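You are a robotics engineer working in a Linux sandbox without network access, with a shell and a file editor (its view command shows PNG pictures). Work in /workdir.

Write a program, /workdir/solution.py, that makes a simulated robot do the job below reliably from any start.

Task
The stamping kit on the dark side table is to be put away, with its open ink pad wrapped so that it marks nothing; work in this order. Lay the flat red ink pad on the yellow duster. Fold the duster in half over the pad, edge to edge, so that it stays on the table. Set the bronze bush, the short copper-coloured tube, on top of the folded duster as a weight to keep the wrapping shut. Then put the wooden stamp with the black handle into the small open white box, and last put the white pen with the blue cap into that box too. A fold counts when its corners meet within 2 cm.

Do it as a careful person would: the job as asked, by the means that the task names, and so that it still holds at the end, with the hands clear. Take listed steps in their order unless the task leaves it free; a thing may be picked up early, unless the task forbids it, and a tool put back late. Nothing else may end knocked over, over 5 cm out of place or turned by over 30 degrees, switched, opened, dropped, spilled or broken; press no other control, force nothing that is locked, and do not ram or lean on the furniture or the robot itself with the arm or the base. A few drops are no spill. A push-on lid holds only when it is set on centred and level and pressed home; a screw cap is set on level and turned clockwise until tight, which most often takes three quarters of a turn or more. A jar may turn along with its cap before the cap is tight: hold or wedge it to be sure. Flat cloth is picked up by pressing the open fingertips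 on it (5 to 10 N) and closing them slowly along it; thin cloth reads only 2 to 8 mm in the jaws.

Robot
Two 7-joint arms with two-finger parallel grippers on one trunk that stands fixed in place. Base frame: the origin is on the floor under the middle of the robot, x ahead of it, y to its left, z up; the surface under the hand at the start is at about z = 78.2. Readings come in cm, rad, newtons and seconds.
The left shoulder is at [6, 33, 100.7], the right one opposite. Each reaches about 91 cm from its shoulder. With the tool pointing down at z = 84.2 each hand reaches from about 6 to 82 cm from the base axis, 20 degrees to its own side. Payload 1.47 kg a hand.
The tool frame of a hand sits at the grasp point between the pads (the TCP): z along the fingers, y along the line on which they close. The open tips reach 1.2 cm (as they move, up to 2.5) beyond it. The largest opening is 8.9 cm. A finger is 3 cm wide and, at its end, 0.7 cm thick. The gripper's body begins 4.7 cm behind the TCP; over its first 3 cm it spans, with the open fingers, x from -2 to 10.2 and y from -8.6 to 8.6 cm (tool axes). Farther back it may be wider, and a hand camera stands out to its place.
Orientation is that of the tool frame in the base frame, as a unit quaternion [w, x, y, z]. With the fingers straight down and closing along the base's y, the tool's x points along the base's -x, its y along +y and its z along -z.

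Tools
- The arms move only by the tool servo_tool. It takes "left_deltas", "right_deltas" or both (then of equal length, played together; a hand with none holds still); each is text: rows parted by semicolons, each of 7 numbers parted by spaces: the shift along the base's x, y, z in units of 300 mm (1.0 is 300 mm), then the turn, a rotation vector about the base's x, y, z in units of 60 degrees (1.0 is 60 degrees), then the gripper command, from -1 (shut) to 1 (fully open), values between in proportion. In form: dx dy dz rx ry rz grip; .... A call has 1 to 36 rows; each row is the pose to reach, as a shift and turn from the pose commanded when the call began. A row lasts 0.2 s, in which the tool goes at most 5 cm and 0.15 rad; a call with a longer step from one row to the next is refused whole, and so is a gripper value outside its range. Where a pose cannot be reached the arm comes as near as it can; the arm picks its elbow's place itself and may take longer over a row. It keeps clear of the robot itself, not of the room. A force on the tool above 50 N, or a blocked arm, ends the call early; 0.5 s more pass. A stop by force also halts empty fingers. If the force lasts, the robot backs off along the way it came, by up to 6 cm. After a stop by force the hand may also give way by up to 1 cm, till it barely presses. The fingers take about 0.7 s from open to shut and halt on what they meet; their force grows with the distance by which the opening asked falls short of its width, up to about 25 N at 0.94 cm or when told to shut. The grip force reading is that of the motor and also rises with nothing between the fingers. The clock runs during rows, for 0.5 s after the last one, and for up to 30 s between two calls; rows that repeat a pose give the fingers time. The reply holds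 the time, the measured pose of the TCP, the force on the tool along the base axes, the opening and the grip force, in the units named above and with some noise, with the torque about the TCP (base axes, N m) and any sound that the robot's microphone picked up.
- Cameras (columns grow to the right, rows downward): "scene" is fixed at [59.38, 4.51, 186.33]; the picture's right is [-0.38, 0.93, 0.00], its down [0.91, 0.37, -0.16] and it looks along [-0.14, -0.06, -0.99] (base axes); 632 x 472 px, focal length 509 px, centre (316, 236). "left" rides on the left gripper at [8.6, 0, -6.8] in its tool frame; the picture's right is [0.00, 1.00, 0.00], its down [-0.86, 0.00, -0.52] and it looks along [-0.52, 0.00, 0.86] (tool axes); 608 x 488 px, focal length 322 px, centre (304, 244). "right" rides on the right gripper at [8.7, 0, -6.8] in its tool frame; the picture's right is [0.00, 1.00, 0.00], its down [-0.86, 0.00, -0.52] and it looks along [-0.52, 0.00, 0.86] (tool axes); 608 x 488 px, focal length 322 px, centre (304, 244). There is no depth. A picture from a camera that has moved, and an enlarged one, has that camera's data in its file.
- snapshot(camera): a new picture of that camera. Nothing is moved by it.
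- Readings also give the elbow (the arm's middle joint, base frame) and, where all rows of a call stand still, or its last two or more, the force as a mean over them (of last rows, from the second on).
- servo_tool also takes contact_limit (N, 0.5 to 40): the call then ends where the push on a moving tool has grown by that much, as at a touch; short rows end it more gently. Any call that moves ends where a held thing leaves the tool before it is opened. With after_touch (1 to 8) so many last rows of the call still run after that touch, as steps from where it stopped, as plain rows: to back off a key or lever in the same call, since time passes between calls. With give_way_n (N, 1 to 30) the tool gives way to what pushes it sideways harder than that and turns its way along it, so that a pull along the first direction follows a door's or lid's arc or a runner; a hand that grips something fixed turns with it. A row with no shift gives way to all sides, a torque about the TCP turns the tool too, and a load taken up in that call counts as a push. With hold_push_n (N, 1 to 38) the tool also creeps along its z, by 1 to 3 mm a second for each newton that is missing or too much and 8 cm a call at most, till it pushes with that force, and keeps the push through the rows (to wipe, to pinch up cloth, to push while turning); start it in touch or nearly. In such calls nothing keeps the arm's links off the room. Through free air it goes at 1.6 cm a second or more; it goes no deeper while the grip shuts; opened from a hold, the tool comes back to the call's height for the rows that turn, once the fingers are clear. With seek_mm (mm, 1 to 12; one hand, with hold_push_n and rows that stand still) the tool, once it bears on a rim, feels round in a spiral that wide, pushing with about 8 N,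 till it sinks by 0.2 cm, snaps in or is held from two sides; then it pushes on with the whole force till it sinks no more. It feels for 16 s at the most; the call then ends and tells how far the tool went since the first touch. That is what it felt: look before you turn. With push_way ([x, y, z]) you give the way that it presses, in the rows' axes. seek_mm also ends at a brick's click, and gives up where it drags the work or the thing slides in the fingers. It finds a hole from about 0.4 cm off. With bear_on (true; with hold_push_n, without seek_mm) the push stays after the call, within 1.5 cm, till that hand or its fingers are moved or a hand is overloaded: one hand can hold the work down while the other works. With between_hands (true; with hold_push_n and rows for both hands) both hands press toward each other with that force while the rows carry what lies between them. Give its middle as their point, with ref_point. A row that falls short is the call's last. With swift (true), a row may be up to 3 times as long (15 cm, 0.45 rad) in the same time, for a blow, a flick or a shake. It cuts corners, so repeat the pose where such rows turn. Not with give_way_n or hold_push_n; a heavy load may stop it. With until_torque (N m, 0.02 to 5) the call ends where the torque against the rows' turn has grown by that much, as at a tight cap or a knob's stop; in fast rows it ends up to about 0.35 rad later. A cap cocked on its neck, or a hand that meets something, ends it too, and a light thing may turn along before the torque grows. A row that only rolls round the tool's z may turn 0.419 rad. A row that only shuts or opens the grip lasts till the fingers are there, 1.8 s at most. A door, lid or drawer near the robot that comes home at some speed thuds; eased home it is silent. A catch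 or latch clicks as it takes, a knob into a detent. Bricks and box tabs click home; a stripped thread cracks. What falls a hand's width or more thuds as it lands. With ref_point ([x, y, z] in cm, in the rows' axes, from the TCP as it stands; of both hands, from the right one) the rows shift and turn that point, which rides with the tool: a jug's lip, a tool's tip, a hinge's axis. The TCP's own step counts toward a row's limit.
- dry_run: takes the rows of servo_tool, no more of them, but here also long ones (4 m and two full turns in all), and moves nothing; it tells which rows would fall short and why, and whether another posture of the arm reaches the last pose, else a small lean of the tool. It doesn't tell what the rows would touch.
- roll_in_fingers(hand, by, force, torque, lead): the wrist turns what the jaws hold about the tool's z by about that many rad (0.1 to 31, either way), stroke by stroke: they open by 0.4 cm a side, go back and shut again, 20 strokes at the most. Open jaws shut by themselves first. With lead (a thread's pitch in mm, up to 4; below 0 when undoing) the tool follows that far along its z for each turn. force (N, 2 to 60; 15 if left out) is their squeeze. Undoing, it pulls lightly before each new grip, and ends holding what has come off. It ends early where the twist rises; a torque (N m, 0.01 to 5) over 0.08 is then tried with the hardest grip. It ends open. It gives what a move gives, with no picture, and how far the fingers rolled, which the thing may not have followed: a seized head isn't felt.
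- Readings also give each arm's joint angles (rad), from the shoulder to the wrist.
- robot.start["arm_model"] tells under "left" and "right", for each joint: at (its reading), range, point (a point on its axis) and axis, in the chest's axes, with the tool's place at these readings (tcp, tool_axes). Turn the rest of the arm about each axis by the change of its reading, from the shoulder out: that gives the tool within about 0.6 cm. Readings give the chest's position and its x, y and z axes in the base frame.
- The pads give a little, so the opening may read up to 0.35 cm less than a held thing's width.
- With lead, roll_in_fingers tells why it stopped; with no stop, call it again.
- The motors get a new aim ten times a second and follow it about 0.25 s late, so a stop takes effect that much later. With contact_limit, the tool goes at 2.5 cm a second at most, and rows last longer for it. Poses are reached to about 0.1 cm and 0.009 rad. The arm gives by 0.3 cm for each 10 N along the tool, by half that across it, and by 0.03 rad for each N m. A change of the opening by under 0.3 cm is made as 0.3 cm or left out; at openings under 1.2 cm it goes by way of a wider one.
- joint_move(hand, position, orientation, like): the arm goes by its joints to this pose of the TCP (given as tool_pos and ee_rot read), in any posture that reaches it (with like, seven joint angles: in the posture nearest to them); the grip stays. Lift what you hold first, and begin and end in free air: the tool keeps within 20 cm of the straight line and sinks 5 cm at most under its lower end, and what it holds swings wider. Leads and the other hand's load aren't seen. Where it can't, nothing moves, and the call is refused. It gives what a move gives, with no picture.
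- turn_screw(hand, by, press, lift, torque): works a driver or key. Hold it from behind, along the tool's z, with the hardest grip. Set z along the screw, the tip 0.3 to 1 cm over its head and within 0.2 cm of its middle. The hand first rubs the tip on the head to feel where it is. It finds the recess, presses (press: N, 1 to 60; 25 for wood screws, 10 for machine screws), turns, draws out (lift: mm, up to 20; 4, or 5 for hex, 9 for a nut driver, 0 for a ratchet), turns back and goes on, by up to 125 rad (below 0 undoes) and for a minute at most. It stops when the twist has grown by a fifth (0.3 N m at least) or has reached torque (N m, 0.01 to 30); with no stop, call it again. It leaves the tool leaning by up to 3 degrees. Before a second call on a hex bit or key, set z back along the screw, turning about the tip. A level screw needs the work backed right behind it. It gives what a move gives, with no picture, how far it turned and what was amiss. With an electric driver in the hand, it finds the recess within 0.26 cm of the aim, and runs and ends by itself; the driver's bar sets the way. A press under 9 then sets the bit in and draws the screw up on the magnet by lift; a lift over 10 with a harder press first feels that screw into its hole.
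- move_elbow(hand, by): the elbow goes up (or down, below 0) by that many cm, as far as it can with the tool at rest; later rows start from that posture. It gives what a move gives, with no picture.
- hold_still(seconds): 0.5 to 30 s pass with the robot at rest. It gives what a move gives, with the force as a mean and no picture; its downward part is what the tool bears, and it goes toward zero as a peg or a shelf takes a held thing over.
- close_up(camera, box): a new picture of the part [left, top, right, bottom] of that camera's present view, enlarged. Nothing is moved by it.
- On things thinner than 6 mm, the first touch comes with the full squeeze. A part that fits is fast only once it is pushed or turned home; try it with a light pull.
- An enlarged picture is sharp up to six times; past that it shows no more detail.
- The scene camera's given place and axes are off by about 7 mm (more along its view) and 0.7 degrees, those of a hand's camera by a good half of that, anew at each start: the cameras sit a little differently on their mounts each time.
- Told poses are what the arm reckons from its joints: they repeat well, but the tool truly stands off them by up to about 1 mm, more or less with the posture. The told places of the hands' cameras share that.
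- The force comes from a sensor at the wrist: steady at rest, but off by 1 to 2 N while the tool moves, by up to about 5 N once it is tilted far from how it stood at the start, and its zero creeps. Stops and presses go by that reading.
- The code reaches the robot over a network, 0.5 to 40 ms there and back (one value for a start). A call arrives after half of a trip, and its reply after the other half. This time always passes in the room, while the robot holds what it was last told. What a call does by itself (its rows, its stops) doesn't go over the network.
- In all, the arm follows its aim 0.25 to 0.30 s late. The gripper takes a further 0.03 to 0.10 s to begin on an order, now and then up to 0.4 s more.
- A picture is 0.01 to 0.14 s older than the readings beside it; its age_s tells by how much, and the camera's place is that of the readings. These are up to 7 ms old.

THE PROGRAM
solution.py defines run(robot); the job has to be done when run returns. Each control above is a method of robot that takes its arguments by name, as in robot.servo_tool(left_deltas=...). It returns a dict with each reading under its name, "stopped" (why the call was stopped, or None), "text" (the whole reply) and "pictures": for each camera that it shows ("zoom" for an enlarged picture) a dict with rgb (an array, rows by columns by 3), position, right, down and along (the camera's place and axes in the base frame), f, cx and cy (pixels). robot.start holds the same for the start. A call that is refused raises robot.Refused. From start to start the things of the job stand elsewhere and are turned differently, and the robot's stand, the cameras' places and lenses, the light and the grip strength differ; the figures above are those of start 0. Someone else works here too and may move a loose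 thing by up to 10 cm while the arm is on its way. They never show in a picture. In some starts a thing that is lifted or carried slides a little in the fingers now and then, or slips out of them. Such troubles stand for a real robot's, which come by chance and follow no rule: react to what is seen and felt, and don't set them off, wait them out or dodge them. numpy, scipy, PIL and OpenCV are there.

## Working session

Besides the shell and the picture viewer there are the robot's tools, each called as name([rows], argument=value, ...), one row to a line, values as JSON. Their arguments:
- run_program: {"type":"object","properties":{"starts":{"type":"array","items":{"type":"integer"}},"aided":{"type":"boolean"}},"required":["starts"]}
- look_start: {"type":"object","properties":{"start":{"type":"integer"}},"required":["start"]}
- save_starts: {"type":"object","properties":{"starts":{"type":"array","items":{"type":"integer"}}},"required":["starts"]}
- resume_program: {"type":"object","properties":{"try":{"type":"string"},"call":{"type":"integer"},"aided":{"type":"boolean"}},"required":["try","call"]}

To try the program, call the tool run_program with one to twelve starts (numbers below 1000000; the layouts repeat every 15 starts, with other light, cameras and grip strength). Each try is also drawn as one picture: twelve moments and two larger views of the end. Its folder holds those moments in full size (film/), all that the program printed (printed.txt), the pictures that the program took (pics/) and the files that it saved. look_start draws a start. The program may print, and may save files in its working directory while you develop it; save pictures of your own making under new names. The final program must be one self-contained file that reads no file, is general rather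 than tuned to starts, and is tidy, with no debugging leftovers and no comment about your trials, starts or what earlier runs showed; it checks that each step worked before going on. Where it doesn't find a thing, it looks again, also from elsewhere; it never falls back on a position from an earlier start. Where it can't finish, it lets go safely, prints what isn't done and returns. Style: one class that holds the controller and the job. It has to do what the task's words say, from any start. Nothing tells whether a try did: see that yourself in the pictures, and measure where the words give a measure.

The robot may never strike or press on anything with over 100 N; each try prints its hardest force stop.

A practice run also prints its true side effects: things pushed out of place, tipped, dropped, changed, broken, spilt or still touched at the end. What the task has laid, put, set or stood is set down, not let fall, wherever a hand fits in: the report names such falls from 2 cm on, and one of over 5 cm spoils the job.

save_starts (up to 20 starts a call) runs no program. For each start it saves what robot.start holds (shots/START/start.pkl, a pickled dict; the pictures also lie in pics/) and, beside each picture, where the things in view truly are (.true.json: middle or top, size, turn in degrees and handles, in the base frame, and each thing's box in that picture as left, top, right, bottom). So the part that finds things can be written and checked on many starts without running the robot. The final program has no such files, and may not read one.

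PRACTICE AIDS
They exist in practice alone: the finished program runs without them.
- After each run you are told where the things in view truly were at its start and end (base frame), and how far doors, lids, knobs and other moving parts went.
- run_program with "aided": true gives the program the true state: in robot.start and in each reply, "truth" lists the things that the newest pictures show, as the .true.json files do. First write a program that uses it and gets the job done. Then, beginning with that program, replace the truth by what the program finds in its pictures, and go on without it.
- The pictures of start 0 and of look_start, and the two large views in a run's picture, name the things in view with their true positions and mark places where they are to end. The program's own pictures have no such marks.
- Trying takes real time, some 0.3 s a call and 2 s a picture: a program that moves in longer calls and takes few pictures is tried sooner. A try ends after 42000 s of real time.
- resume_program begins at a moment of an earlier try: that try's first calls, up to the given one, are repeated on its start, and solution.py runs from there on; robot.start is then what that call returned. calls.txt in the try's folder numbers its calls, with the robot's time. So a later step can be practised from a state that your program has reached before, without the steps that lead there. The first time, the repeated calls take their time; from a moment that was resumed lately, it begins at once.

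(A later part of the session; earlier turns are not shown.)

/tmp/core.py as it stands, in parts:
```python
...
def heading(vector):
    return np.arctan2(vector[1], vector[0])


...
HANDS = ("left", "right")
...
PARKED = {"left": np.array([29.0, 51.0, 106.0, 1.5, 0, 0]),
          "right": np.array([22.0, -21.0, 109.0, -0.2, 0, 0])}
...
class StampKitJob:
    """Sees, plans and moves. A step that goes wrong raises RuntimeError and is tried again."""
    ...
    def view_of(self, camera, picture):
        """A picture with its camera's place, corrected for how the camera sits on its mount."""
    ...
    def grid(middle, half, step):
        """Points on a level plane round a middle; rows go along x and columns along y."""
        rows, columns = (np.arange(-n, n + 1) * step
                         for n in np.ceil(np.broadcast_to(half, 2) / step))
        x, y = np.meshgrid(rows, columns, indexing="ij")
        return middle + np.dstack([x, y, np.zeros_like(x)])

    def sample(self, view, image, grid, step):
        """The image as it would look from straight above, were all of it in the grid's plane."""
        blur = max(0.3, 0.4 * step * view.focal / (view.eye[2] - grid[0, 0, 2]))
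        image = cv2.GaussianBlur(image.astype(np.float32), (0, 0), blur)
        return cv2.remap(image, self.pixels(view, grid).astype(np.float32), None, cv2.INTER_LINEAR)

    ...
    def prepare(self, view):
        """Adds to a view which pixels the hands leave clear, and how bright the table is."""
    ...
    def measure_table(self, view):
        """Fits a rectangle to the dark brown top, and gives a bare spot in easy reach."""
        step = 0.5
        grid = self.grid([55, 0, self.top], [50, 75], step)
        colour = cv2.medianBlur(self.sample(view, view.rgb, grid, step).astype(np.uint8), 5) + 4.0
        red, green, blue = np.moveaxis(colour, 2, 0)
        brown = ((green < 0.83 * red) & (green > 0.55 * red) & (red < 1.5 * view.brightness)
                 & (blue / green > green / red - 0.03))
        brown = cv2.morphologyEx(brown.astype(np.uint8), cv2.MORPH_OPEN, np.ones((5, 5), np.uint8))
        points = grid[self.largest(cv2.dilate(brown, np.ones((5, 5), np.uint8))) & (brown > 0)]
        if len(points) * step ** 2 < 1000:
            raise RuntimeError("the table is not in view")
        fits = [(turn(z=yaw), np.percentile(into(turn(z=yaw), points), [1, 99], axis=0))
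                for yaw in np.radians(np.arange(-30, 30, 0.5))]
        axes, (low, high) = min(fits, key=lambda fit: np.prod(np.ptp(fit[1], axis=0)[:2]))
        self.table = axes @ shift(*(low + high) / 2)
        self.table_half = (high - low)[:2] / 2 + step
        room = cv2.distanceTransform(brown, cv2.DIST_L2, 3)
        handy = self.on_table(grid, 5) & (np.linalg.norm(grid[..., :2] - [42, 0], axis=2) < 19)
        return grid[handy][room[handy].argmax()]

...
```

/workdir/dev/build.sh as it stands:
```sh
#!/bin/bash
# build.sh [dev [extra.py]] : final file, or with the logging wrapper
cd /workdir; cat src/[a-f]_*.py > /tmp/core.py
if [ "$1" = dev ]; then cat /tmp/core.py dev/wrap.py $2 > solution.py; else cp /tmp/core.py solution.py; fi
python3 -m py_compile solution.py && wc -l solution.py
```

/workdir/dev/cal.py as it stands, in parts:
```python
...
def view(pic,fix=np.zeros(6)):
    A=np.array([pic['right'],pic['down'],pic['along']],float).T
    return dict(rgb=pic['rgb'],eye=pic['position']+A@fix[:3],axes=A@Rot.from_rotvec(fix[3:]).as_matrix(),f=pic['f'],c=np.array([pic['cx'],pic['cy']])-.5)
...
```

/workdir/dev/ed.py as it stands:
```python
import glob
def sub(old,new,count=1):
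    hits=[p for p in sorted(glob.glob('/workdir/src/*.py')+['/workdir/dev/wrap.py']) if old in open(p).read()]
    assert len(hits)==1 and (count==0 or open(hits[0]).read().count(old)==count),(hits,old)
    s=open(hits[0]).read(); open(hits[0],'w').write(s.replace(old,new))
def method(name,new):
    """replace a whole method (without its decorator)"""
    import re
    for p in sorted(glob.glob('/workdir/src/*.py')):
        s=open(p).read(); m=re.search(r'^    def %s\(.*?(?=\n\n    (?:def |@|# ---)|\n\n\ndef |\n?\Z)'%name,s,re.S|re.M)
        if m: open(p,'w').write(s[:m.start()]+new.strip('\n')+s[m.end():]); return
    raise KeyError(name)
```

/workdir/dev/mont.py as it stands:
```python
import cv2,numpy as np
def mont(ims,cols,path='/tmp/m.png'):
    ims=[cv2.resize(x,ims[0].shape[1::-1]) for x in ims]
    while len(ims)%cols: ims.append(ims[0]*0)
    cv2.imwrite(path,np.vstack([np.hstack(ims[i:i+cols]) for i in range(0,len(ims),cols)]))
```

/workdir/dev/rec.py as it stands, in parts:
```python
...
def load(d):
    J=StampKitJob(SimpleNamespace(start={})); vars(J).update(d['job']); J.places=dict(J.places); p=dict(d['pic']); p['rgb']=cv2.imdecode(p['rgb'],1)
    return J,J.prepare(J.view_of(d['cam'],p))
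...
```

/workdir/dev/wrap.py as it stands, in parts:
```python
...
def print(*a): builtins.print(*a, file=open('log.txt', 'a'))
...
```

run_program(starts=[815550,278431,350372,223968,266404,219845,838611,953722,143108,317364,578442,263789])

```text
start 815550: the program ran to its end; ended at 356 s after 163 calls; force stops 0; side effects: none; picture: runs/040_start815550/film.png
truly, at the start (base frame, cm): red ink pad middle [41.1, 20.6, 78.3], turned -96.0 degrees; yellow duster middle [50.9, -5.2, 77.8], its own corners [[62.2, 6.0, 77.8], [40.4, 6.3, 77.8], [40.1, -15.7, 77.8], [61.9, -16.0, 77.8]], 100% lying open; side table top top [48.1, -5.0, 77.7], turned -179.0 degrees; bronze bush middle [29.1, -38.4, 79.2], turned -84.0 degrees; paid stamp middle [38.9, -37.4, 81.6], turned 82.0 degrees; small white box middle [53.4, -29.1, 81.2], turned 66.0 degrees; ballpoint pen middle [36.9, -8.8, 78.1], turned -99.0 degrees; picking list middle [58.8, 20.1, 77.7], its own corners [[47.5, 26.3, 77.7], [49.3, 11.6, 77.7], [70.1, 14.0, 77.7], [68.4, 28.7, 77.7]], 100% lying open
truly, at the end (base frame, cm): red ink pad middle [44.6, -4.6, 78.4], turned -92.0 degrees; yellow duster middle [43.7, -5.1, 78.2], its own corners [[39.5, 6.1, 78.7], [39.5, 6.3, 77.8], [38.9, -15.6, 77.8], [39.3, -15.3, 78.6]], 50% lying open; side table top top [48.1, -5.0, 77.7], turned -179.0 degrees; bronze bush middle [44.0, -4.9, 80.7], turned -145.0 degrees; paid stamp middle [49.6, -25.5, 82.0], turned 62.0 degrees; small white box middle [53.4, -29.1, 81.2], turned 66.0 degrees; ballpoint pen middle [53.0, -29.5, 78.5], turned 5.0 degrees; office light switch middle [68.4, 48.3, 115.3], turned to 50.0 degrees (shut 0.0, open 50.0)
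truly, parts that move: office light switch turns from 0 (shut) to 50 (open) degrees: 50 at the start, 50 to 50 on the way, 50 at the end; microwave door turns from 0 (shut) to 100 (open) degrees: 0 at the start, 0 to 0 on the way, 0 at the end
Trying to lay the pad on the duster: the pad is no longer where it was
The job is done.

start 278431: the program ran to its end; ended at 275 s after 119 calls; force stops 0; side effects: none; picture: runs/040_start278431/film.png
truly, at the start (base frame, cm): red ink pad middle [37.6, 21.0, 77.9], turned 6.0 degrees; yellow duster middle [59.8, -2.7, 77.3], its own corners [[70.7, 8.8, 77.3], [48.9, 8.4, 77.3], [49.3, -13.6, 77.3], [71.0, -13.2, 77.4]], 100% lying open; side table top top [57.0, -2.6, 77.2], turned -178.0 degrees; bronze bush middle [41.9, -29.4, 78.7], turned -113.0 degrees; paid stamp middle [37.6, -36.2, 81.1], turned -16.0 degrees; small white box middle [62.4, -26.8, 80.7], turned -29.0 degrees; ballpoint pen middle [36.7, -7.2, 77.7], turned 56.0 degrees
truly, at the end (base frame, cm): red ink pad middle [54.7, -2.6, 78.0], turned 91.0 degrees; yellow duster middle [53.9, -2.9, 77.8], its own corners [[49.1, 8.2, 78.2], [49.4, 8.4, 77.3], [49.6, -13.6, 77.3], [49.7, -13.3, 78.2]], 50% lying open; side table top top [57.0, -2.6, 77.2], turned -178.0 degrees; bronze bush middle [54.5, -2.7, 80.2], turned -170.0 degrees; paid stamp middle [66.6, -23.3, 81.5], turned 149.0 degrees; small white box middle [62.4, -26.8, 80.7], turned -29.0 degrees; ballpoint pen middle [61.6, -26.7, 78.1], turned 90.0 degrees
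truly, parts that move: microwave door turns from 0 (shut) to 100 (open) degrees: 0 at the start, 0 to 0 on the way, 0 at the end
The job is done.

start 350372: the program ran to its end; ended at 483 s after 192 calls; force stops 0; side effects: none; picture: runs/040_start350372/film.png
truly, at the start (base frame, cm): red ink pad middle [39.0, 12.7, 77.9], turned -99.0 degrees; yellow duster middle [54.1, -12.8, 77.4], its own corners [[66.6, -2.9, 77.4], [44.9, -0.2, 77.4], [42.1, -22.0, 77.4], [63.8, -24.7, 77.4]], 100% lying open; side table top top [51.3, -12.3, 77.3], turned 174.0 degrees; bronze bush middle [31.7, -28.4, 78.8], turned 166.0 degrees; paid stamp middle [43.3, -41.9, 81.2], turned -74.0 degrees; small white box middle [63.0, -39.7, 80.8], turned 100.0 degrees; ballpoint pen middle [31.3, -2.9, 77.7], turned 72.0 degrees; mini oven flex middle [69.7, -54.1, 108.5]; microwave flex middle [69.9, -51.8, 94.4]; picking list middle [64.7, 11.5, 77.3], its own corners [[54.2, 18.8, 77.3], [54.3, 4.0, 77.3], [75.3, 4.2, 77.3], [75.2, 19.0, 77.3]], 100% lying open
truly, at the end (base frame, cm): red ink pad middle [48.0, -12.0, 78.0], turned -97.0 degrees; yellow duster middle [47.0, -11.9, 77.8], its own corners [[44.0, -0.4, 78.3], [44.1, -0.2, 77.4], [41.2, -21.9, 77.4], [41.3, -21.6, 78.4]], 50% lying open; side table top top [51.3, -12.3, 77.3], turned 174.0 degrees; bronze bush middle [47.7, -12.1, 80.3], turned -82.0 degrees; paid stamp middle [58.3, -37.3, 81.6], turned -171.0 degrees; small white box middle [63.0, -39.7, 80.8], turned 100.0 degrees; ballpoint pen middle [63.0, -38.8, 78.1], turned -149.0 degrees
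truly, parts that move: microwave door turns from 0 (shut) to 100 (open) degrees: 0 at the start, 0 to 0 on the way, 0 at the end
Trying to put the stamp into the box: stopped in row 14 (right hand): the held thing left the tool; the commanded pose is now the measured one
Trying to stand the stamp up: stopped in row 18 (right hand): the held thing left the tool; the commanded pose is now the measured one
The job is done.

start 223968: the program ran to its end; ended at 329 s after 139 calls; force stops 0; side effects: none; picture: runs/040_start223968/film.png
truly, at the start (base frame, cm): red ink pad middle [36.8, 25.0, 79.0], turned -169.0 degrees; yellow duster middle [61.5, -5.1, 78.4], its own corners [[71.7, 7.1, 78.4], [50.0, 5.4, 78.4], [51.6, -16.6, 78.4], [73.3, -14.8, 78.4]], 100% lying open; side table top top [58.7, -5.2, 78.3], turned -174.0 degrees; bronze bush middle [47.2, -29.6, 79.8], turned -77.0 degrees; paid stamp middle [40.7, -17.3, 82.2], turned -124.0 degrees; small white box middle [67.4, -26.5, 81.8], turned 59.0 degrees; ballpoint pen middle [36.8, 4.3, 78.8], turned -169.0 degrees; picking list middle [67.0, 20.8, 78.4], its own corners [[55.2, 25.9, 78.4], [58.3, 11.4, 78.3], [78.8, 15.8, 78.3], [75.7, 30.2, 78.4]], 100% lying open
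truly, at the end (base frame, cm): red ink pad middle [53.2, -2.6, 79.1], turned 94.0 degrees; yellow duster middle [52.3, -2.9, 78.9], its own corners [[46.4, 7.6, 79.4], [47.1, 8.1, 78.4], [48.8, -13.8, 78.4], [48.8, -13.7, 79.4]], 50% lying open; side table top top [58.7, -5.2, 78.3], turned -174.0 degrees; bronze bush middle [52.7, -3.0, 81.3], turned 49.0 degrees; paid stamp middle [62.1, -25.4, 82.6], turned -119.0 degrees; small white box middle [67.4, -26.5, 81.8], turned 59.0 degrees; ballpoint pen middle [67.6, -25.9, 79.2], turned -59.0 degrees
truly, parts that move: microwave door turns from 0 (shut) to 100 (open) degrees: 0 at the start, 0 to 0 on the way, 0 at the end
Trying to see what is to be done: the table is not in view
The job is done.

start 266404: the program ran to its end; ended at 333 s after 132 calls; force stops 0; side effects: none; picture: runs/040_start266404/film.png
truly, at the start (base frame, cm): red ink pad middle [36.2, 31.9, 78.3], turned 24.0 degrees; yellow duster middle [60.3, 5.3, 77.7], its own corners [[70.5, 17.6, 77.8], [48.8, 15.7, 77.8], [50.6, -6.2, 77.8], [72.3, -4.3, 77.8]], 100% lying open; side table top top [57.5, 5.3, 77.7], turned -174.0 degrees; bronze bush middle [54.0, -28.6, 79.2], turned 27.0 degrees; paid stamp middle [61.7, -24.0, 81.6], turned 63.0 degrees; small white box middle [73.7, -11.9, 81.2], turned 88.0 degrees; ballpoint pen middle [44.8, 24.4, 78.1], turned 11.0 degrees
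truly, at the end (base frame, cm): red ink pad middle [50.7, 7.8, 78.4], turned 95.0 degrees; yellow duster middle [49.8, 7.5, 78.2], its own corners [[44.5, 18.2, 78.7], [44.6, 18.4, 77.8], [46.2, -3.5, 77.8], [46.3, -3.2, 78.7]], 49% lying open; side table top top [57.5, 5.3, 77.7], turned -174.0 degrees; bronze bush middle [50.4, 7.9, 80.6], turned -58.0 degrees; paid stamp middle [69.7, -15.3, 82.0], turned 0.0 degrees; small white box middle [73.7, -11.9, 81.2], turned 88.0 degrees; ballpoint pen middle [73.7, -11.8, 78.5], turned 150.0 degrees
truly, parts that move: microwave door turns from 0 (shut) to 100 (open) degrees: 0 at the start, 0 to 0 on the way, 0 at the end
The job is done.

start 219845: the program ran to its end; ended at 275 s after 118 calls; force stops 0; side effects: none; picture: runs/040_start219845/film.png
truly, at the start (base frame, cm): red ink pad middle [46.1, 16.7, 78.0], turned 7.0 degrees; yellow duster middle [57.1, -7.3, 77.4], its own corners [[68.4, 4.0, 77.5], [46.6, 4.1, 77.5], [46.3, -17.9, 77.5], [68.1, -18.1, 77.5]], 100% lying open; side table top top [54.3, -7.1, 77.4], turned -179.0 degrees; bronze bush middle [42.4, -40.3, 78.9], turned -120.0 degrees; paid stamp middle [39.2, -28.6, 81.3], turned -136.0 degrees; small white box middle [62.4, -38.8, 80.9], turned -49.0 degrees; ballpoint pen middle [34.7, -10.2, 77.8], turned 64.0 degrees; picking list middle [64.9, 18.0, 77.4], its own corners [[53.6, 24.1, 77.4], [55.4, 9.4, 77.4], [76.2, 12.0, 77.4], [74.4, 26.7, 77.4]], 100% lying open
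truly, at the end (base frame, cm): red ink pad middle [52.0, -6.8, 78.1], turned 89.0 degrees; yellow duster middle [51.3, -7.3, 77.9], its own corners [[46.7, 3.9, 78.3], [47.1, 4.0, 77.5], [46.7, -17.9, 77.5], [46.8, -17.5, 78.5]], 49% lying open; side table top top [54.3, -7.1, 77.4], turned -179.0 degrees; bronze bush middle [51.8, -7.2, 80.3], turned 179.0 degrees; paid stamp middle [57.2, -38.7, 81.7], turned 41.0 degrees; small white box middle [62.4, -38.8, 80.9], turned -49.0 degrees; ballpoint pen middle [63.0, -39.5, 78.2], turned 70.0 degrees
truly, parts that move: microwave door turns from 0 (shut) to 100 (open) degrees: 0 at the start, 0 to 0 on the way, 0 at the end
The job is done.

start 838611: the program ran to its end; ended at 305 s after 132 calls; force stops 0; side effects: none; picture: runs/040_start838611/film.png
truly, at the start (base frame, cm): red ink pad middle [37.9, 25.4, 78.5], turned -16.0 degrees; yellow duster middle [60.7, -5.9, 77.9], its own corners [[71.4, 5.8, 77.9], [49.6, 5.0, 78.0], [50.3, -17.0, 77.9], [72.1, -16.2, 78.0]], 100% lying open; side table top top [57.9, -5.9, 77.9], turned -177.0 degrees; bronze bush middle [38.0, -21.7, 79.4], turned 84.0 degrees; paid stamp middle [43.4, -29.6, 81.8], turned 89.0 degrees; small white box middle [59.1, -36.6, 81.4], turned 152.0 degrees; ballpoint pen middle [41.1, -13.7, 78.3], turned -26.0 degrees; picking list middle [67.4, 19.7, 77.9], its own corners [[55.8, 25.3, 77.9], [58.2, 10.7, 77.9], [78.9, 14.1, 77.9], [76.5, 28.7, 77.9]], 100% lying open
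truly, at the end (base frame, cm): red ink pad middle [54.1, -3.0, 78.6], turned 93.0 degrees; yellow duster middle [53.3, -3.3, 78.4], its own corners [[48.2, 7.5, 78.8], [48.6, 7.9, 78.0], [49.2, -14.0, 77.9], [49.4, -13.8, 78.8]], 50% lying open; side table top top [57.9, -5.9, 77.9], turned -177.0 degrees; bronze bush middle [53.9, -3.2, 80.8], turned -4.0 degrees; paid stamp middle [59.7, -31.0, 82.2], turned -30.0 degrees; small white box middle [59.2, -36.5, 81.4], turned 153.0 degrees; ballpoint pen middle [59.5, -36.7, 78.7], turned 34.0 degrees
truly, parts that move: microwave door turns from 0 (shut) to 100 (open) degrees: 0 at the start, 0 to 0 on the way, 0 at the end
The job is done.

start 953722: the program ran to its end; ended at 276 s after 119 calls; force stops 0; side effects: none; picture: runs/040_start953722/film.png
truly, at the start (base frame, cm): red ink pad middle [28.6, 13.2, 78.9], turned -34.0 degrees; yellow duster middle [51.2, -3.7, 78.4], its own corners [[61.8, 8.1, 78.4], [40.0, 7.2, 78.4], [40.9, -14.8, 78.4], [62.7, -13.8, 78.4]], 100% lying open; side table top top [48.4, -3.7, 78.3], turned -176.0 degrees; bronze bush middle [32.6, -23.3, 79.8], turned 47.0 degrees; paid stamp middle [39.7, -37.8, 82.2], turned -170.0 degrees; small white box middle [62.4, -28.5, 81.8], turned 35.0 degrees; ballpoint pen middle [29.0, -13.9, 78.7], turned 27.0 degrees; microwave flex middle [73.2, -39.6, 95.4]; picking list middle [57.6, 22.0, 78.3], its own corners [[46.0, 27.5, 78.3], [48.5, 12.9, 78.3], [69.2, 16.6, 78.3], [66.7, 31.1, 78.3]], 100% lying open
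truly, at the end (base frame, cm): red ink pad middle [46.1, -3.8, 79.0], turned 92.0 degrees; yellow duster middle [45.4, -4.0, 78.8], its own corners [[40.3, 6.9, 79.3], [40.6, 7.1, 78.4], [41.3, -14.8, 78.4], [41.4, -14.6, 79.3]], 49% lying open; side table top top [48.4, -3.7, 78.3], turned -176.0 degrees; bronze bush middle [46.0, -3.8, 81.3], turned 78.0 degrees; paid stamp middle [58.0, -25.4, 82.6], turned 37.0 degrees; small white box middle [62.4, -28.5, 81.8], turned 35.0 degrees; ballpoint pen middle [63.1, -27.9, 79.1], turned 97.0 degrees
truly, parts that move: microwave door turns from 0 (shut) to 100 (open) degrees: 0 at the start, 0 to 0 on the way, 0 at the end
The job is done.

start 143108: the program ran to its end; ended at 421 s after 165 calls; force stops 0; side effects: none; picture: runs/040_start143108/film.png
truly, at the start (base frame, cm): red ink pad middle [41.2, 19.6, 78.8], turned 176.0 degrees; yellow duster middle [64.8, -6.3, 78.2], its own corners [[76.3, 4.7, 78.2], [54.5, 5.4, 78.2], [53.7, -16.5, 78.2], [75.5, -17.3, 78.3]], 100% lying open; side table top top [62.0, -6.0, 78.1], turned 180.0 degrees; bronze bush middle [48.7, -0.5, 79.6], turned 86.0 degrees; paid stamp middle [62.5, -22.8, 82.0], turned -2.0 degrees; small white box middle [61.3, -38.6, 81.6], turned -49.0 degrees; ballpoint pen middle [56.2, 15.2, 78.6], turned 123.0 degrees
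truly, at the end (base frame, cm): red ink pad middle [52.6, -3.7, 78.9], turned 87.0 degrees; yellow duster middle [51.8, -4.2, 78.7], its own corners [[47.8, 7.0, 79.1], [47.8, 7.3, 78.2], [46.8, -14.6, 78.2], [47.2, -14.4, 79.1]], 49% lying open; side table top top [62.0, -6.0, 78.1], turned 180.0 degrees; bronze bush middle [52.6, -4.2, 81.1], turned -102.0 degrees; paid stamp middle [56.1, -38.4, 82.4], turned 44.0 degrees; small white box middle [61.3, -38.6, 81.6], turned -49.0 degrees; ballpoint pen middle [61.9, -39.1, 79.0], turned -110.0 degrees
truly, parts that move: microwave door turns from 0 (shut) to 100 (open) degrees: 0 at the start, 0 to 0 on the way, 0 at the end
Trying to put the pen into the box: stopped in row 5 (right hand): the held thing left the tool; the commanded pose is now the measured one
The job is done.

start 317364: the program ran to its end; ended at 346 s after 141 calls; force stops 0; side effects: none; picture: runs/040_start317364/film.png
truly, at the start (base frame, cm): red ink pad middle [38.4, 20.5, 78.2], turned -86.0 degrees; yellow duster middle [62.4, -3.0, 77.7], its own corners [[72.9, 9.0, 77.7], [51.1, 7.8, 77.7], [52.3, -14.2, 77.7], [74.0, -13.0, 77.7]], 100% lying open; side table top top [59.6, -3.0, 77.6], turned -175.0 degrees; bronze bush middle [46.7, -15.9, 79.1], turned 164.0 degrees; paid stamp middle [43.1, -36.9, 81.5], turned -35.0 degrees; small white box middle [62.6, -26.3, 81.1], turned 70.0 degrees; ballpoint pen middle [38.9, 4.2, 78.0], turned 35.0 degrees
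truly, at the end (base frame, cm): red ink pad middle [54.4, -0.1, 78.3], turned 91.0 degrees; yellow duster middle [53.6, -0.5, 78.1], its own corners [[48.5, 10.3, 78.6], [48.5, 10.6, 77.7], [49.6, -11.3, 77.7], [49.9, -11.0, 78.6]], 50% lying open; side table top top [59.6, -3.0, 77.6], turned -175.0 degrees; bronze bush middle [53.9, -0.2, 80.6], turned 48.0 degrees; paid stamp middle [58.6, -23.0, 81.9], turned -110.0 degrees; small white box middle [62.6, -26.3, 81.1], turned 70.0 degrees; ballpoint pen middle [62.1, -27.6, 78.4], turned 1.0 degrees
truly, parts that move: microwave door turns from 0 (shut) to 100 (open) degrees: 0 at the start, 0 to 0 on the way, 0 at the end
Trying to put the pen into the box: the pen is no longer where it was
The job is done.

start 578442: the program ran to its end; ended at 328 s after 133 calls; force stops 0; side effects: none; picture: runs/040_start578442/film.png
truly, at the start (base frame, cm): red ink pad middle [42.0, 22.2, 78.4], turned -151.0 degrees; yellow duster middle [56.2, -0.3, 77.8], its own corners [[66.3, 12.1, 77.8], [44.6, 10.0, 77.9], [46.5, -11.9, 77.8], [68.2, -9.9, 77.9]], 100% lying open; side table top top [53.4, -0.4, 77.8], turned -173.0 degrees; bronze bush middle [36.7, -13.4, 79.2], turned 173.0 degrees; paid stamp middle [39.2, -32.6, 81.6], turned -172.0 degrees; small white box middle [71.4, -27.2, 81.2], turned -27.0 degrees; ballpoint pen middle [43.0, -15.3, 78.2], turned 106.0 degrees
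truly, at the end (base frame, cm): red ink pad middle [49.4, 2.4, 78.5], turned 96.0 degrees; yellow duster middle [48.7, 1.9, 78.3], its own corners [[42.9, 12.5, 78.7], [43.3, 12.8, 77.8], [45.1, -9.0, 77.8], [45.4, -8.8, 78.8]], 50% lying open; side table top top [53.4, -0.4, 77.8], turned -173.0 degrees; bronze bush middle [49.0, 2.1, 80.7], turned 147.0 degrees; paid stamp middle [70.1, -22.2, 82.0], turned -118.0 degrees; small white box middle [71.5, -27.2, 81.2], turned -27.0 degrees; ballpoint pen middle [72.2, -27.8, 78.6], turned 35.0 degrees; office light switch middle [68.0, 54.7, 115.3], turned to 50.0 degrees (shut 0.0, open 50.0)
truly, parts that move: office light switch turns from 0 (shut) to 50 (open) degrees: 50 at the start, 50 to 50 on the way, 50 at the end; microwave door turns from 0 (shut) to 100 (open) degrees: 0 at the start, 0 to 0 on the way, 0 at the end
The job is done.

start 263789: the program ran to its end; ended at 361 s after 160 calls; force stops 0; side effects: none; picture: runs/040_start263789/film.png
truly, at the start (base frame, cm): red ink pad middle [35.7, 20.0, 77.7], turned -120.0 degrees; yellow duster middle [60.6, -5.7, 77.1], its own corners [[71.0, 6.4, 77.1], [49.3, 4.9, 77.2], [50.6, -17.0, 77.1], [72.3, -15.6, 77.2]], 100% lying open; side table top top [57.8, -5.7, 77.1], turned -175.0 degrees; bronze bush middle [37.9, -15.8, 78.5], turned 105.0 degrees; paid stamp middle [45.4, -26.3, 80.9], turned -3.0 degrees; small white box middle [62.3, -34.6, 80.5], turned -9.0 degrees; ballpoint pen middle [43.4, 1.5, 77.5], turned -81.0 degrees; mini oven flex middle [83.6, -43.4, 108.2]; microwave flex middle [83.4, -41.1, 94.1]
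truly, at the end (base frame, cm): red ink pad middle [54.0, -4.4, 77.8], turned -87.0 degrees; yellow duster middle [53.2, -4.7, 77.6], its own corners [[47.8, 5.9, 78.0], [48.2, 6.3, 77.1], [49.4, -15.6, 77.1], [49.7, -15.5, 78.1]], 49% lying open; side table top top [57.8, -5.7, 77.1], turned -175.0 degrees; bronze bush middle [54.0, -4.7, 80.0], turned -11.0 degrees; paid stamp middle [61.3, -29.5, 81.3], turned 171.0 degrees; small white box middle [62.3, -34.5, 80.5], turned -9.0 degrees; ballpoint pen middle [63.8, -35.0, 77.9], turned -119.0 degrees
truly, parts that move: microwave door turns from 0 (shut) to 100 (open) degrees: 0 at the start, 0 to 0 on the way, 0 at the end
Trying to lay the pad on the duster: stopped in row 12 (left hand): the held thing left the tool; the commanded pose is now the measured one
Trying to put the pen into the box: stopped in row 18 (right hand): the held thing left the tool; the commanded pose is now the measured one
The job is done.
```

```bash
cd /workdir && cp -r src src_040 && ls runs/040_start223968/pics/*.png | sed 's/.*\///; s/.png//' | tr '\n' ' '; head -20 runs/040_start223968/calls.txt | cut -c1-100; python3 - <<'E'
import cv2,glob,numpy as np
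fs=sorted(glob.glob('runs/040_start223968/pics/*_scene.png'))[1:3]
cv2.imwrite('/tmp/m.png',np.hstack([cv2.imread(f) for f in fs]))
E
```

```text
000_left 000_right 000_scene 002_left 003_right 006_left 007_right 009_scene 011_left 012_right 015_left 016_right 019_scene 029_zoom 044_zoom 048_left 052_left 054_zoom 058_zoom 068_zoom 072_left 073_right 081_left 082_right 095_zoom 100_right 104_right 106_zoom 111_zoom 122_zoom 126_right 129_right 131_zoom 135_zoom 136_right 147_zoom 150_right 154_right 156_zoom 159_zoom 160_right 171_zoom 1 2.6 s servo_tool
2 2.6 s snapshot
3 2.6 s snapshot
4 6.0 s servo_tool
5 6.0 s snapshot
6 6.1 s snapshot
7 10.8 s servo_tool
8 10.9 s snapshot
9 14.0 s servo_tool
10 14.1 s snapshot
11 14.1 s snapshot
12 17.5 s servo_tool
13 17.5 s snapshot
14 17.6 s snapshot
15 22.5 s servo_tool
16 22.6 s snapshot
17 26.7 s servo_tool
18 27.6 s servo_tool
19 33.2 s servo_tool
20 34.7 s servo_tool
```

View /tmp/m.png

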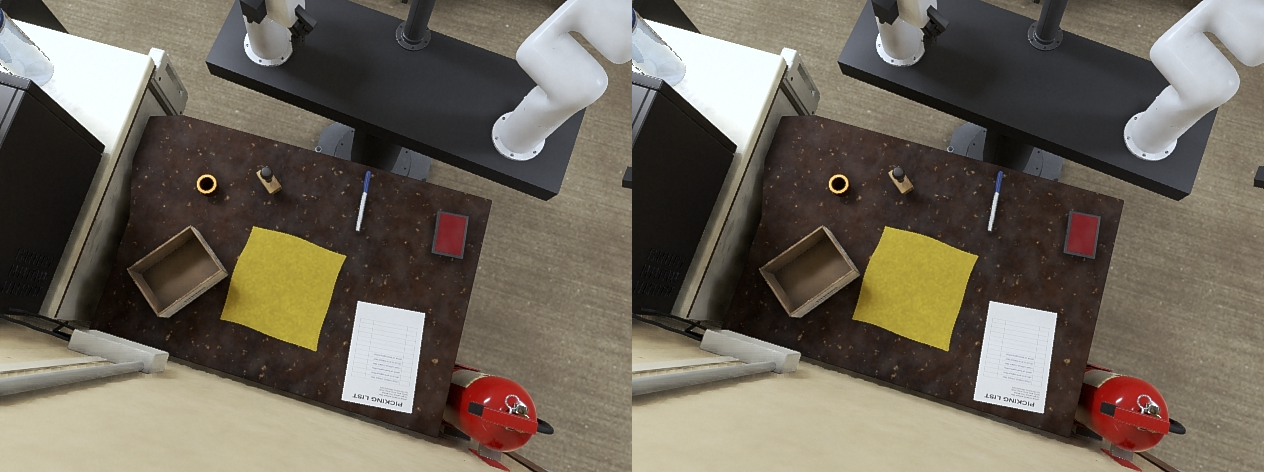

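```bash
cd /workdir && cat > dev/ttable.py <<'E'
import sys,json,re; sys.path[:0]=['/workdir/dev']
from rec import *
def pic(f):
    p=json.load(open(f[:-4]+'.json')); p['rgb']=cv2.imread(f)[...,::-1].copy(); return p
def scenes():
    d={}
    for r in sorted(glob.glob('/workdir/runs/*_start*')):
        if int(r.split('/')[-1][:3])<15: continue
        fs=sorted(glob.glob(r+'/pics/0*_scene.png'))
        if len(fs)>1 and int(fs[1].split('/')[-1][:3])<12: d[int(r.split('start')[1])]=fs[1]
    return d
def job():
    st={}
    for h in HANDS:
        st[h+'_grip_width']=8.9; st[h+'_tool_pos']=PARKED[h][:3]; st[h+'_ee_rot']=[0,0,1,0]
    return StampKitJob(SimpleNamespace(start=st))
if __name__=='__main__':
    rows=[]
    for s,f in scenes().items():
        J=job(); v=J.prepare(J.view_of('scene',pic(f)))
        g=J.grid([57,-5,J.top],[14,30],.5); c=cv2.medianBlur(J.sample(v,v.rgb,g,.5).astype(np.uint8),5)+4.
        c=c.reshape(-1,3); dark=c[c[:,0]<np.percentile(c[:,0],45)]; m=np.median(dark,0)
        try: J.measure_table(v); res=np.r_[J.table_half,np.degrees(heading(J.table[:3,0]))]
        except RuntimeError: res=np.zeros(3)
        rows.append([s,m[0],m[1]/m[0],m[2]/m[1],v.brightness,*res])
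    rows=np.array(rows); rows=rows[np.argsort(rows[:,2])]
    print(len(rows))
    for r in list(rows[:6])+list(rows[len(rows)//2:][:1])+list(rows[-14:]): print(int(r[0]),r[1:])
    print(np.percentile(rows[:,1:],[0,5,50,95,100],axis=0))
E
python3 dev/ttable.py
```

```text
90
100 [46.    0.63  0.72 52.   30.36 40.8  -4.5 ]
122 [60.    0.67  0.75 60.   30.95 40.56 -7.  ]
186 [50.    0.68  0.76 55.   26.45 40.06  6.5 ]
757275 [54.    0.69  0.76 58.   26.9  39.93  1.5 ]
57 [51.    0.69  0.74 51.   26.31 40.03  8.5 ]
672713 [45.    0.69  0.77 49.   26.66 40.34  0.5 ]
964813 [52.    0.73  0.79 53.   26.68 40.49  6.  ]
59 [48.    0.75  0.81 47.   26.04 39.36  5.5 ]
108 [52.    0.75  0.82 53.   26.44 40.09  6.5 ]
106 [56.    0.75  0.79 56.   26.52 39.94  3.  ]
940077 [64.    0.75  0.81 67.   26.4  39.84  7.  ]
143108 [52.    0.75  0.82 54.   26.5  40.25  0.  ]
433120 [57.    0.75  0.84 59.   26.7  40.2  -4.5 ]
815550 [49.    0.76  0.78 56.   26.88 40.07  1.5 ]
46 [54.    0.76  0.8  53.   26.91 40.79  3.5 ]
181 [51.    0.76  0.82 52.   26.56 40.4   4.  ]
204531 [56.    0.77  0.86 55.   26.15 39.64  5.  ]
640188 [66.    0.77  0.82 66.   26.48 39.94  7.  ]
398493 [44.    0.77  0.82 45.   26.22 40.02  6.5 ]
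929326 [53.    0.77  0.85 54.   26.17 40.13  2.  ]
223968 [57.    0.79  0.89 57.    0.    0.    0.  ]
[[34.    0.63  0.72 42.    0.    0.   -7.  ]
 [46.    0.69  0.76 47.   26.08 39.37 -5.  ]
 [53.    0.73  0.8  54.   26.54 40.15  3.75]
 [60.    0.77  0.85 61.55 27.17 40.74  7.27]
 [66.    0.79  0.89 67.   30.95 41.01  8.5 ]]
```

```bash
cd /workdir && cat > dev/tcast.py <<'E'
from ttable import *
R={'scene':[], 'hand':[]}
for s,f in scenes().items():
    d=f.rsplit('/',1)[0]
    for cam,ff in (('scene',f),('left',d+'/002_left.png'),('right',d+'/003_right.png')):
        try: p=pic(ff)
        except Exception: continue
        J=job(); v=J.view_of(cam,p)
        g=J.grid([55,-5,J.top],[16,32],.5); c=cv2.medianBlur(J.sample(v,v.rgb,g,.5).astype(np.uint8),5).reshape(-1,3)
        c=c[c.sum(1)>0]+4.
        r,gr,b=c.T
        t=np.median(c[(gr<.9*r)&(gr>.55*r)&(b>.62*gr)&(r<140)],0)
        y=np.median(c[(b<.55*gr)&(gr>.6*r)&(r>100)],0)
        w=c[(b>.6*gr)&(r>150)]; w=np.median(w,0) if len(w)>30 else np.full(3,np.nan)
        k=c[(gr<.45*r)&(r>60)]; k=np.median(k,0) if len(k)>30 else np.full(3,np.nan)
        R['scene' if cam=='scene' else 'hand'].append([s]+[x for m in (t,y,w,k) for x in (m[1]/m[0],m[2]/m[1])])
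for n,a in R.items():
    a=np.array(a); print(n,len(a),'table, duster, paper, ink (g/r, b/g)'); print(np.nanpercentile(a[:,1:],[0,3,50,97,100],axis=0))
    b=a[:,1:]/np.tile(a[:,1:3]/np.nanmedian(a[:,1:3],0),4); print(np.nanpercentile(b,[0,3,50,97,100],axis=0))
E
cd dev; python3 tcast.py 2>&1 | grep -v -i warn
```

```text
  return _methods._mean(a, axis=axis, dtype=dtype,
  ret = um.true_divide(
scene 90 table, duster, paper, ink (g/r, b/g)
[[0.64 0.76 0.78 0.34 0.84 0.75 0.1  0.73]
 [0.69 0.77 0.8  0.34 0.9  0.93 0.22 0.81]
 [0.74 0.82 0.85 0.36 0.96 0.97 0.33 1.  ]
 [0.77 0.86 0.88 0.38 0.99 1.   0.36 1.04]
 [0.81 0.9  0.9  0.39 1.02 1.03 0.38 1.05]]
[[0.74 0.82 0.82 0.35 0.83 0.74 0.12 0.72]
 [0.74 0.82 0.82 0.35 0.93 0.94 0.22 0.86]
 [0.74 0.82 0.85 0.36 0.96 0.97 0.33 0.99]
 [0.74 0.82 0.88 0.38 1.   1.01 0.35 1.05]
 [0.74 0.82 0.91 0.38 1.03 1.02 0.4  1.1 ]]
hand 180 table, duster, paper, ink (g/r, b/g)
[[0.68 0.73 0.8  0.38 0.32 0.61 0.17 0.68]
 [0.7  0.78 0.84 0.39 0.85 0.81 0.26 0.88]
 [0.74 0.82 0.87 0.43 0.95 0.95 0.33 1.  ]
 [0.79 0.86 0.93 0.53 1.   1.   0.37 1.05]
 [0.84 0.87 0.99 0.55 1.01 1.01 0.39 1.06]]
[[0.74 0.82 0.84 0.39 0.34 0.6  0.18 0.71]
 [0.74 0.82 0.85 0.4  0.87 0.79 0.27 0.9 ]
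 [0.74 0.82 0.88 0.43 0.95 0.96 0.33 1.01]
 [0.74 0.82 0.9  0.52 0.99 0.99 0.37 1.04]
 [0.74 0.82 0.97 0.55 1.01 1.01 0.38 1.05]]
```

```bash
cd /workdir && python3 - <<'E'
import sys; sys.path.insert(0,'dev')
from ed import *
sub('''        red, green, blue = np.moveaxis(colour, 2, 0)
        brown = ((green < 0.83 * red) & (green > 0.55 * red) & (red < 1.5 * view.brightness)
                 & (blue / green > green / red - 0.03))
''','''        ahead = colour[np.linalg.norm(grid - grid.mean((0, 1)), axis=2) < 25]
        tone = np.median(ahead[ahead[:, 0] < 1.5 * np.percentile(ahead[:, 0], 20)], axis=0)
        red, green, blue = np.moveaxis(colour / tone, 2, 0)
        brown = ((green < 1.13 * red) & (green > 0.75 * red) & (red < 1.5)
                 & (blue / green > 0.87 * green / red))
''')
E
dev/build.sh; cat > dev/ttable2.py <<'E'
from ttable import *
from multiprocessing import Pool
S=scenes()
def f(a):
    s,gain=a; p=pic(S[s]); p['rgb']=np.clip(p['rgb']*np.array(gain),0,255).astype(np.uint8)
    J=job(); v=J.prepare(J.view_of('scene',p))
    try: J.measure_table(v); return np.r_[s,J.table_half,np.degrees(heading(J.table[:3,0])),J.table[:2,3],v.brightness]
    except RuntimeError: return np.r_[s,np.zeros(6)]
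with Pool(4) as P:
    for gain in ((1,1,1),(.93,1,1.07),(1.07,1,.93),(1,1.06,1),(1,.94,1)):
        a=np.array(P.map(f,[(s,gain) for s in S]))
        if gain==(1,1,1): base=a; print(a[np.argsort(a[:,1])][[0,1,2,-3,-2,-1]])
        print(gain,np.percentile(a[:,1:3],[0,5,50,95,100],axis=0).T.ravel(),np.abs(a-base)[:,3:].max(0))
E
cd dev; python3 ttable2.py
```

```text
1402 solution.py
[[807651.       25.96     39.14      3.5      53.91     -4.18     51.  ]
 [719255.       26.       39.5       0.       51.5      -6.5      49.  ]
 [263789.       26.02     39.55      6.       56.93     -5.8      53.  ]
 [    45.       27.19     40.42      1.5      47.14     -4.67     55.  ]
 [   112.       27.23     39.63      4.5      46.35     -2.83     45.  ]
 [377771.       27.25     38.75      0.       49.75     -5.75     54.  ]]
(1, 1, 1) [25.96 26.08 26.58 27.03 27.25 38.75 39.47 40.2  40.81 41.02] [0. 0. 0. 0.]
(0.93, 1, 1.07) [26.   26.1  26.57 27.02 27.25 38.75 39.52 40.15 40.81 41.11] [ 2.    0.25  0.27 10.  ]
(1.07, 1, 0.93) [25.97 26.08 26.59 27.05 27.31 38.75 39.4  40.19 40.76 41.12] [ 1.5   0.25  0.31 24.  ]
(1, 1.06, 1) [26.   26.12 26.64 27.07 27.5  38.75 39.51 40.2  40.74 41.08] [1.   1.   0.31 5.  ]
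(1, 0.94, 1) [26.   26.14 26.6  27.03 27.3  38.6  39.41 40.16 40.77 41.08] [ 2.    0.21  0.33 39.  ]
```

View /workdir/runs/040_start350372/film.png

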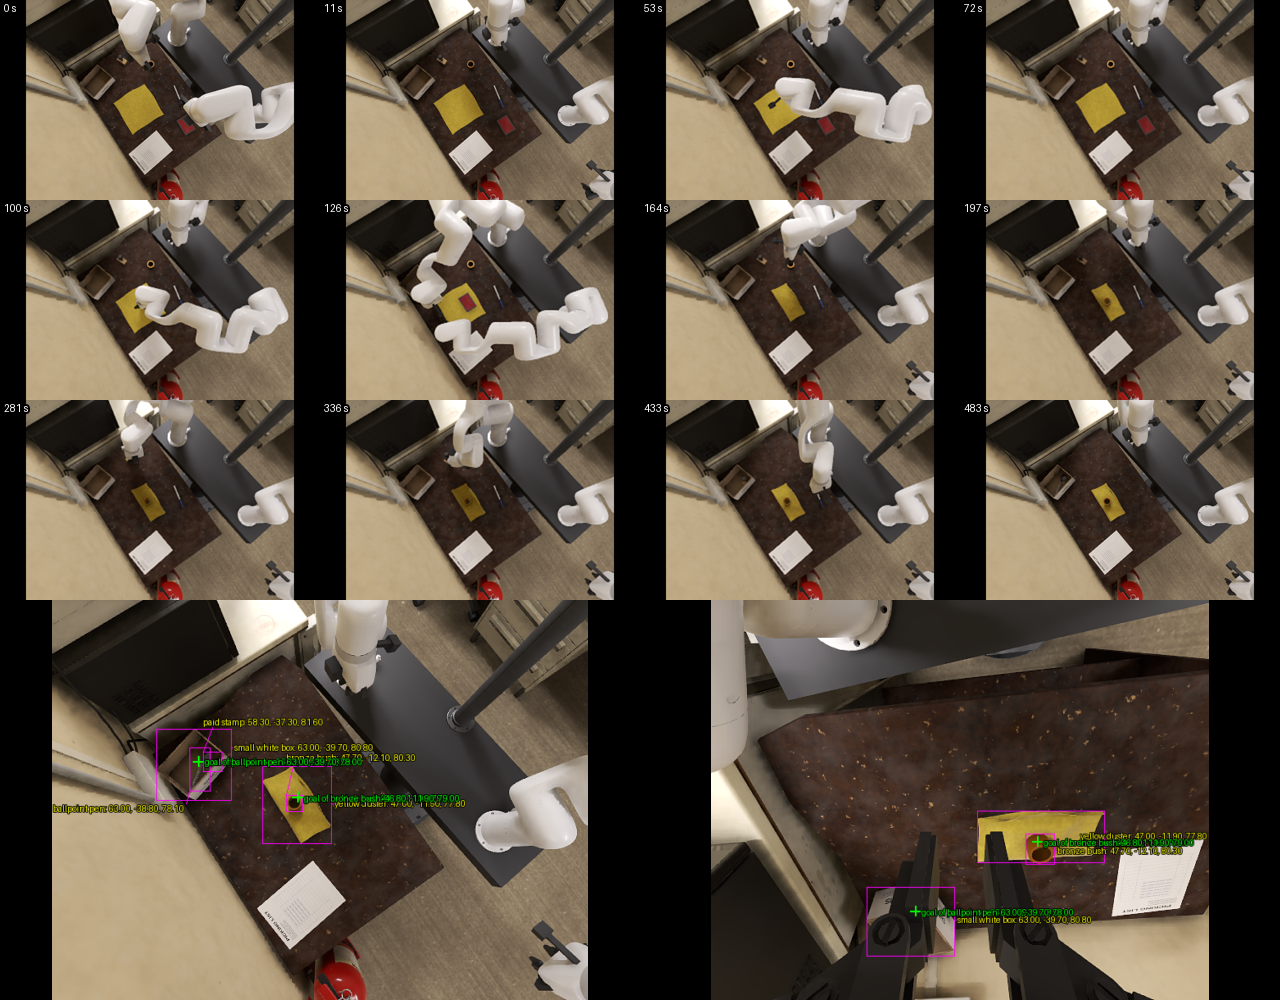

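```bash
cd /workdir && awk 'length>100' solution.py | wc -l; for s in 498160 966881 630973 172995 576452 649954 679912 522130 32398 866678 305193 57879; do ls -d runs/*_start$s 2>/dev/null; done
```

```text
0
```

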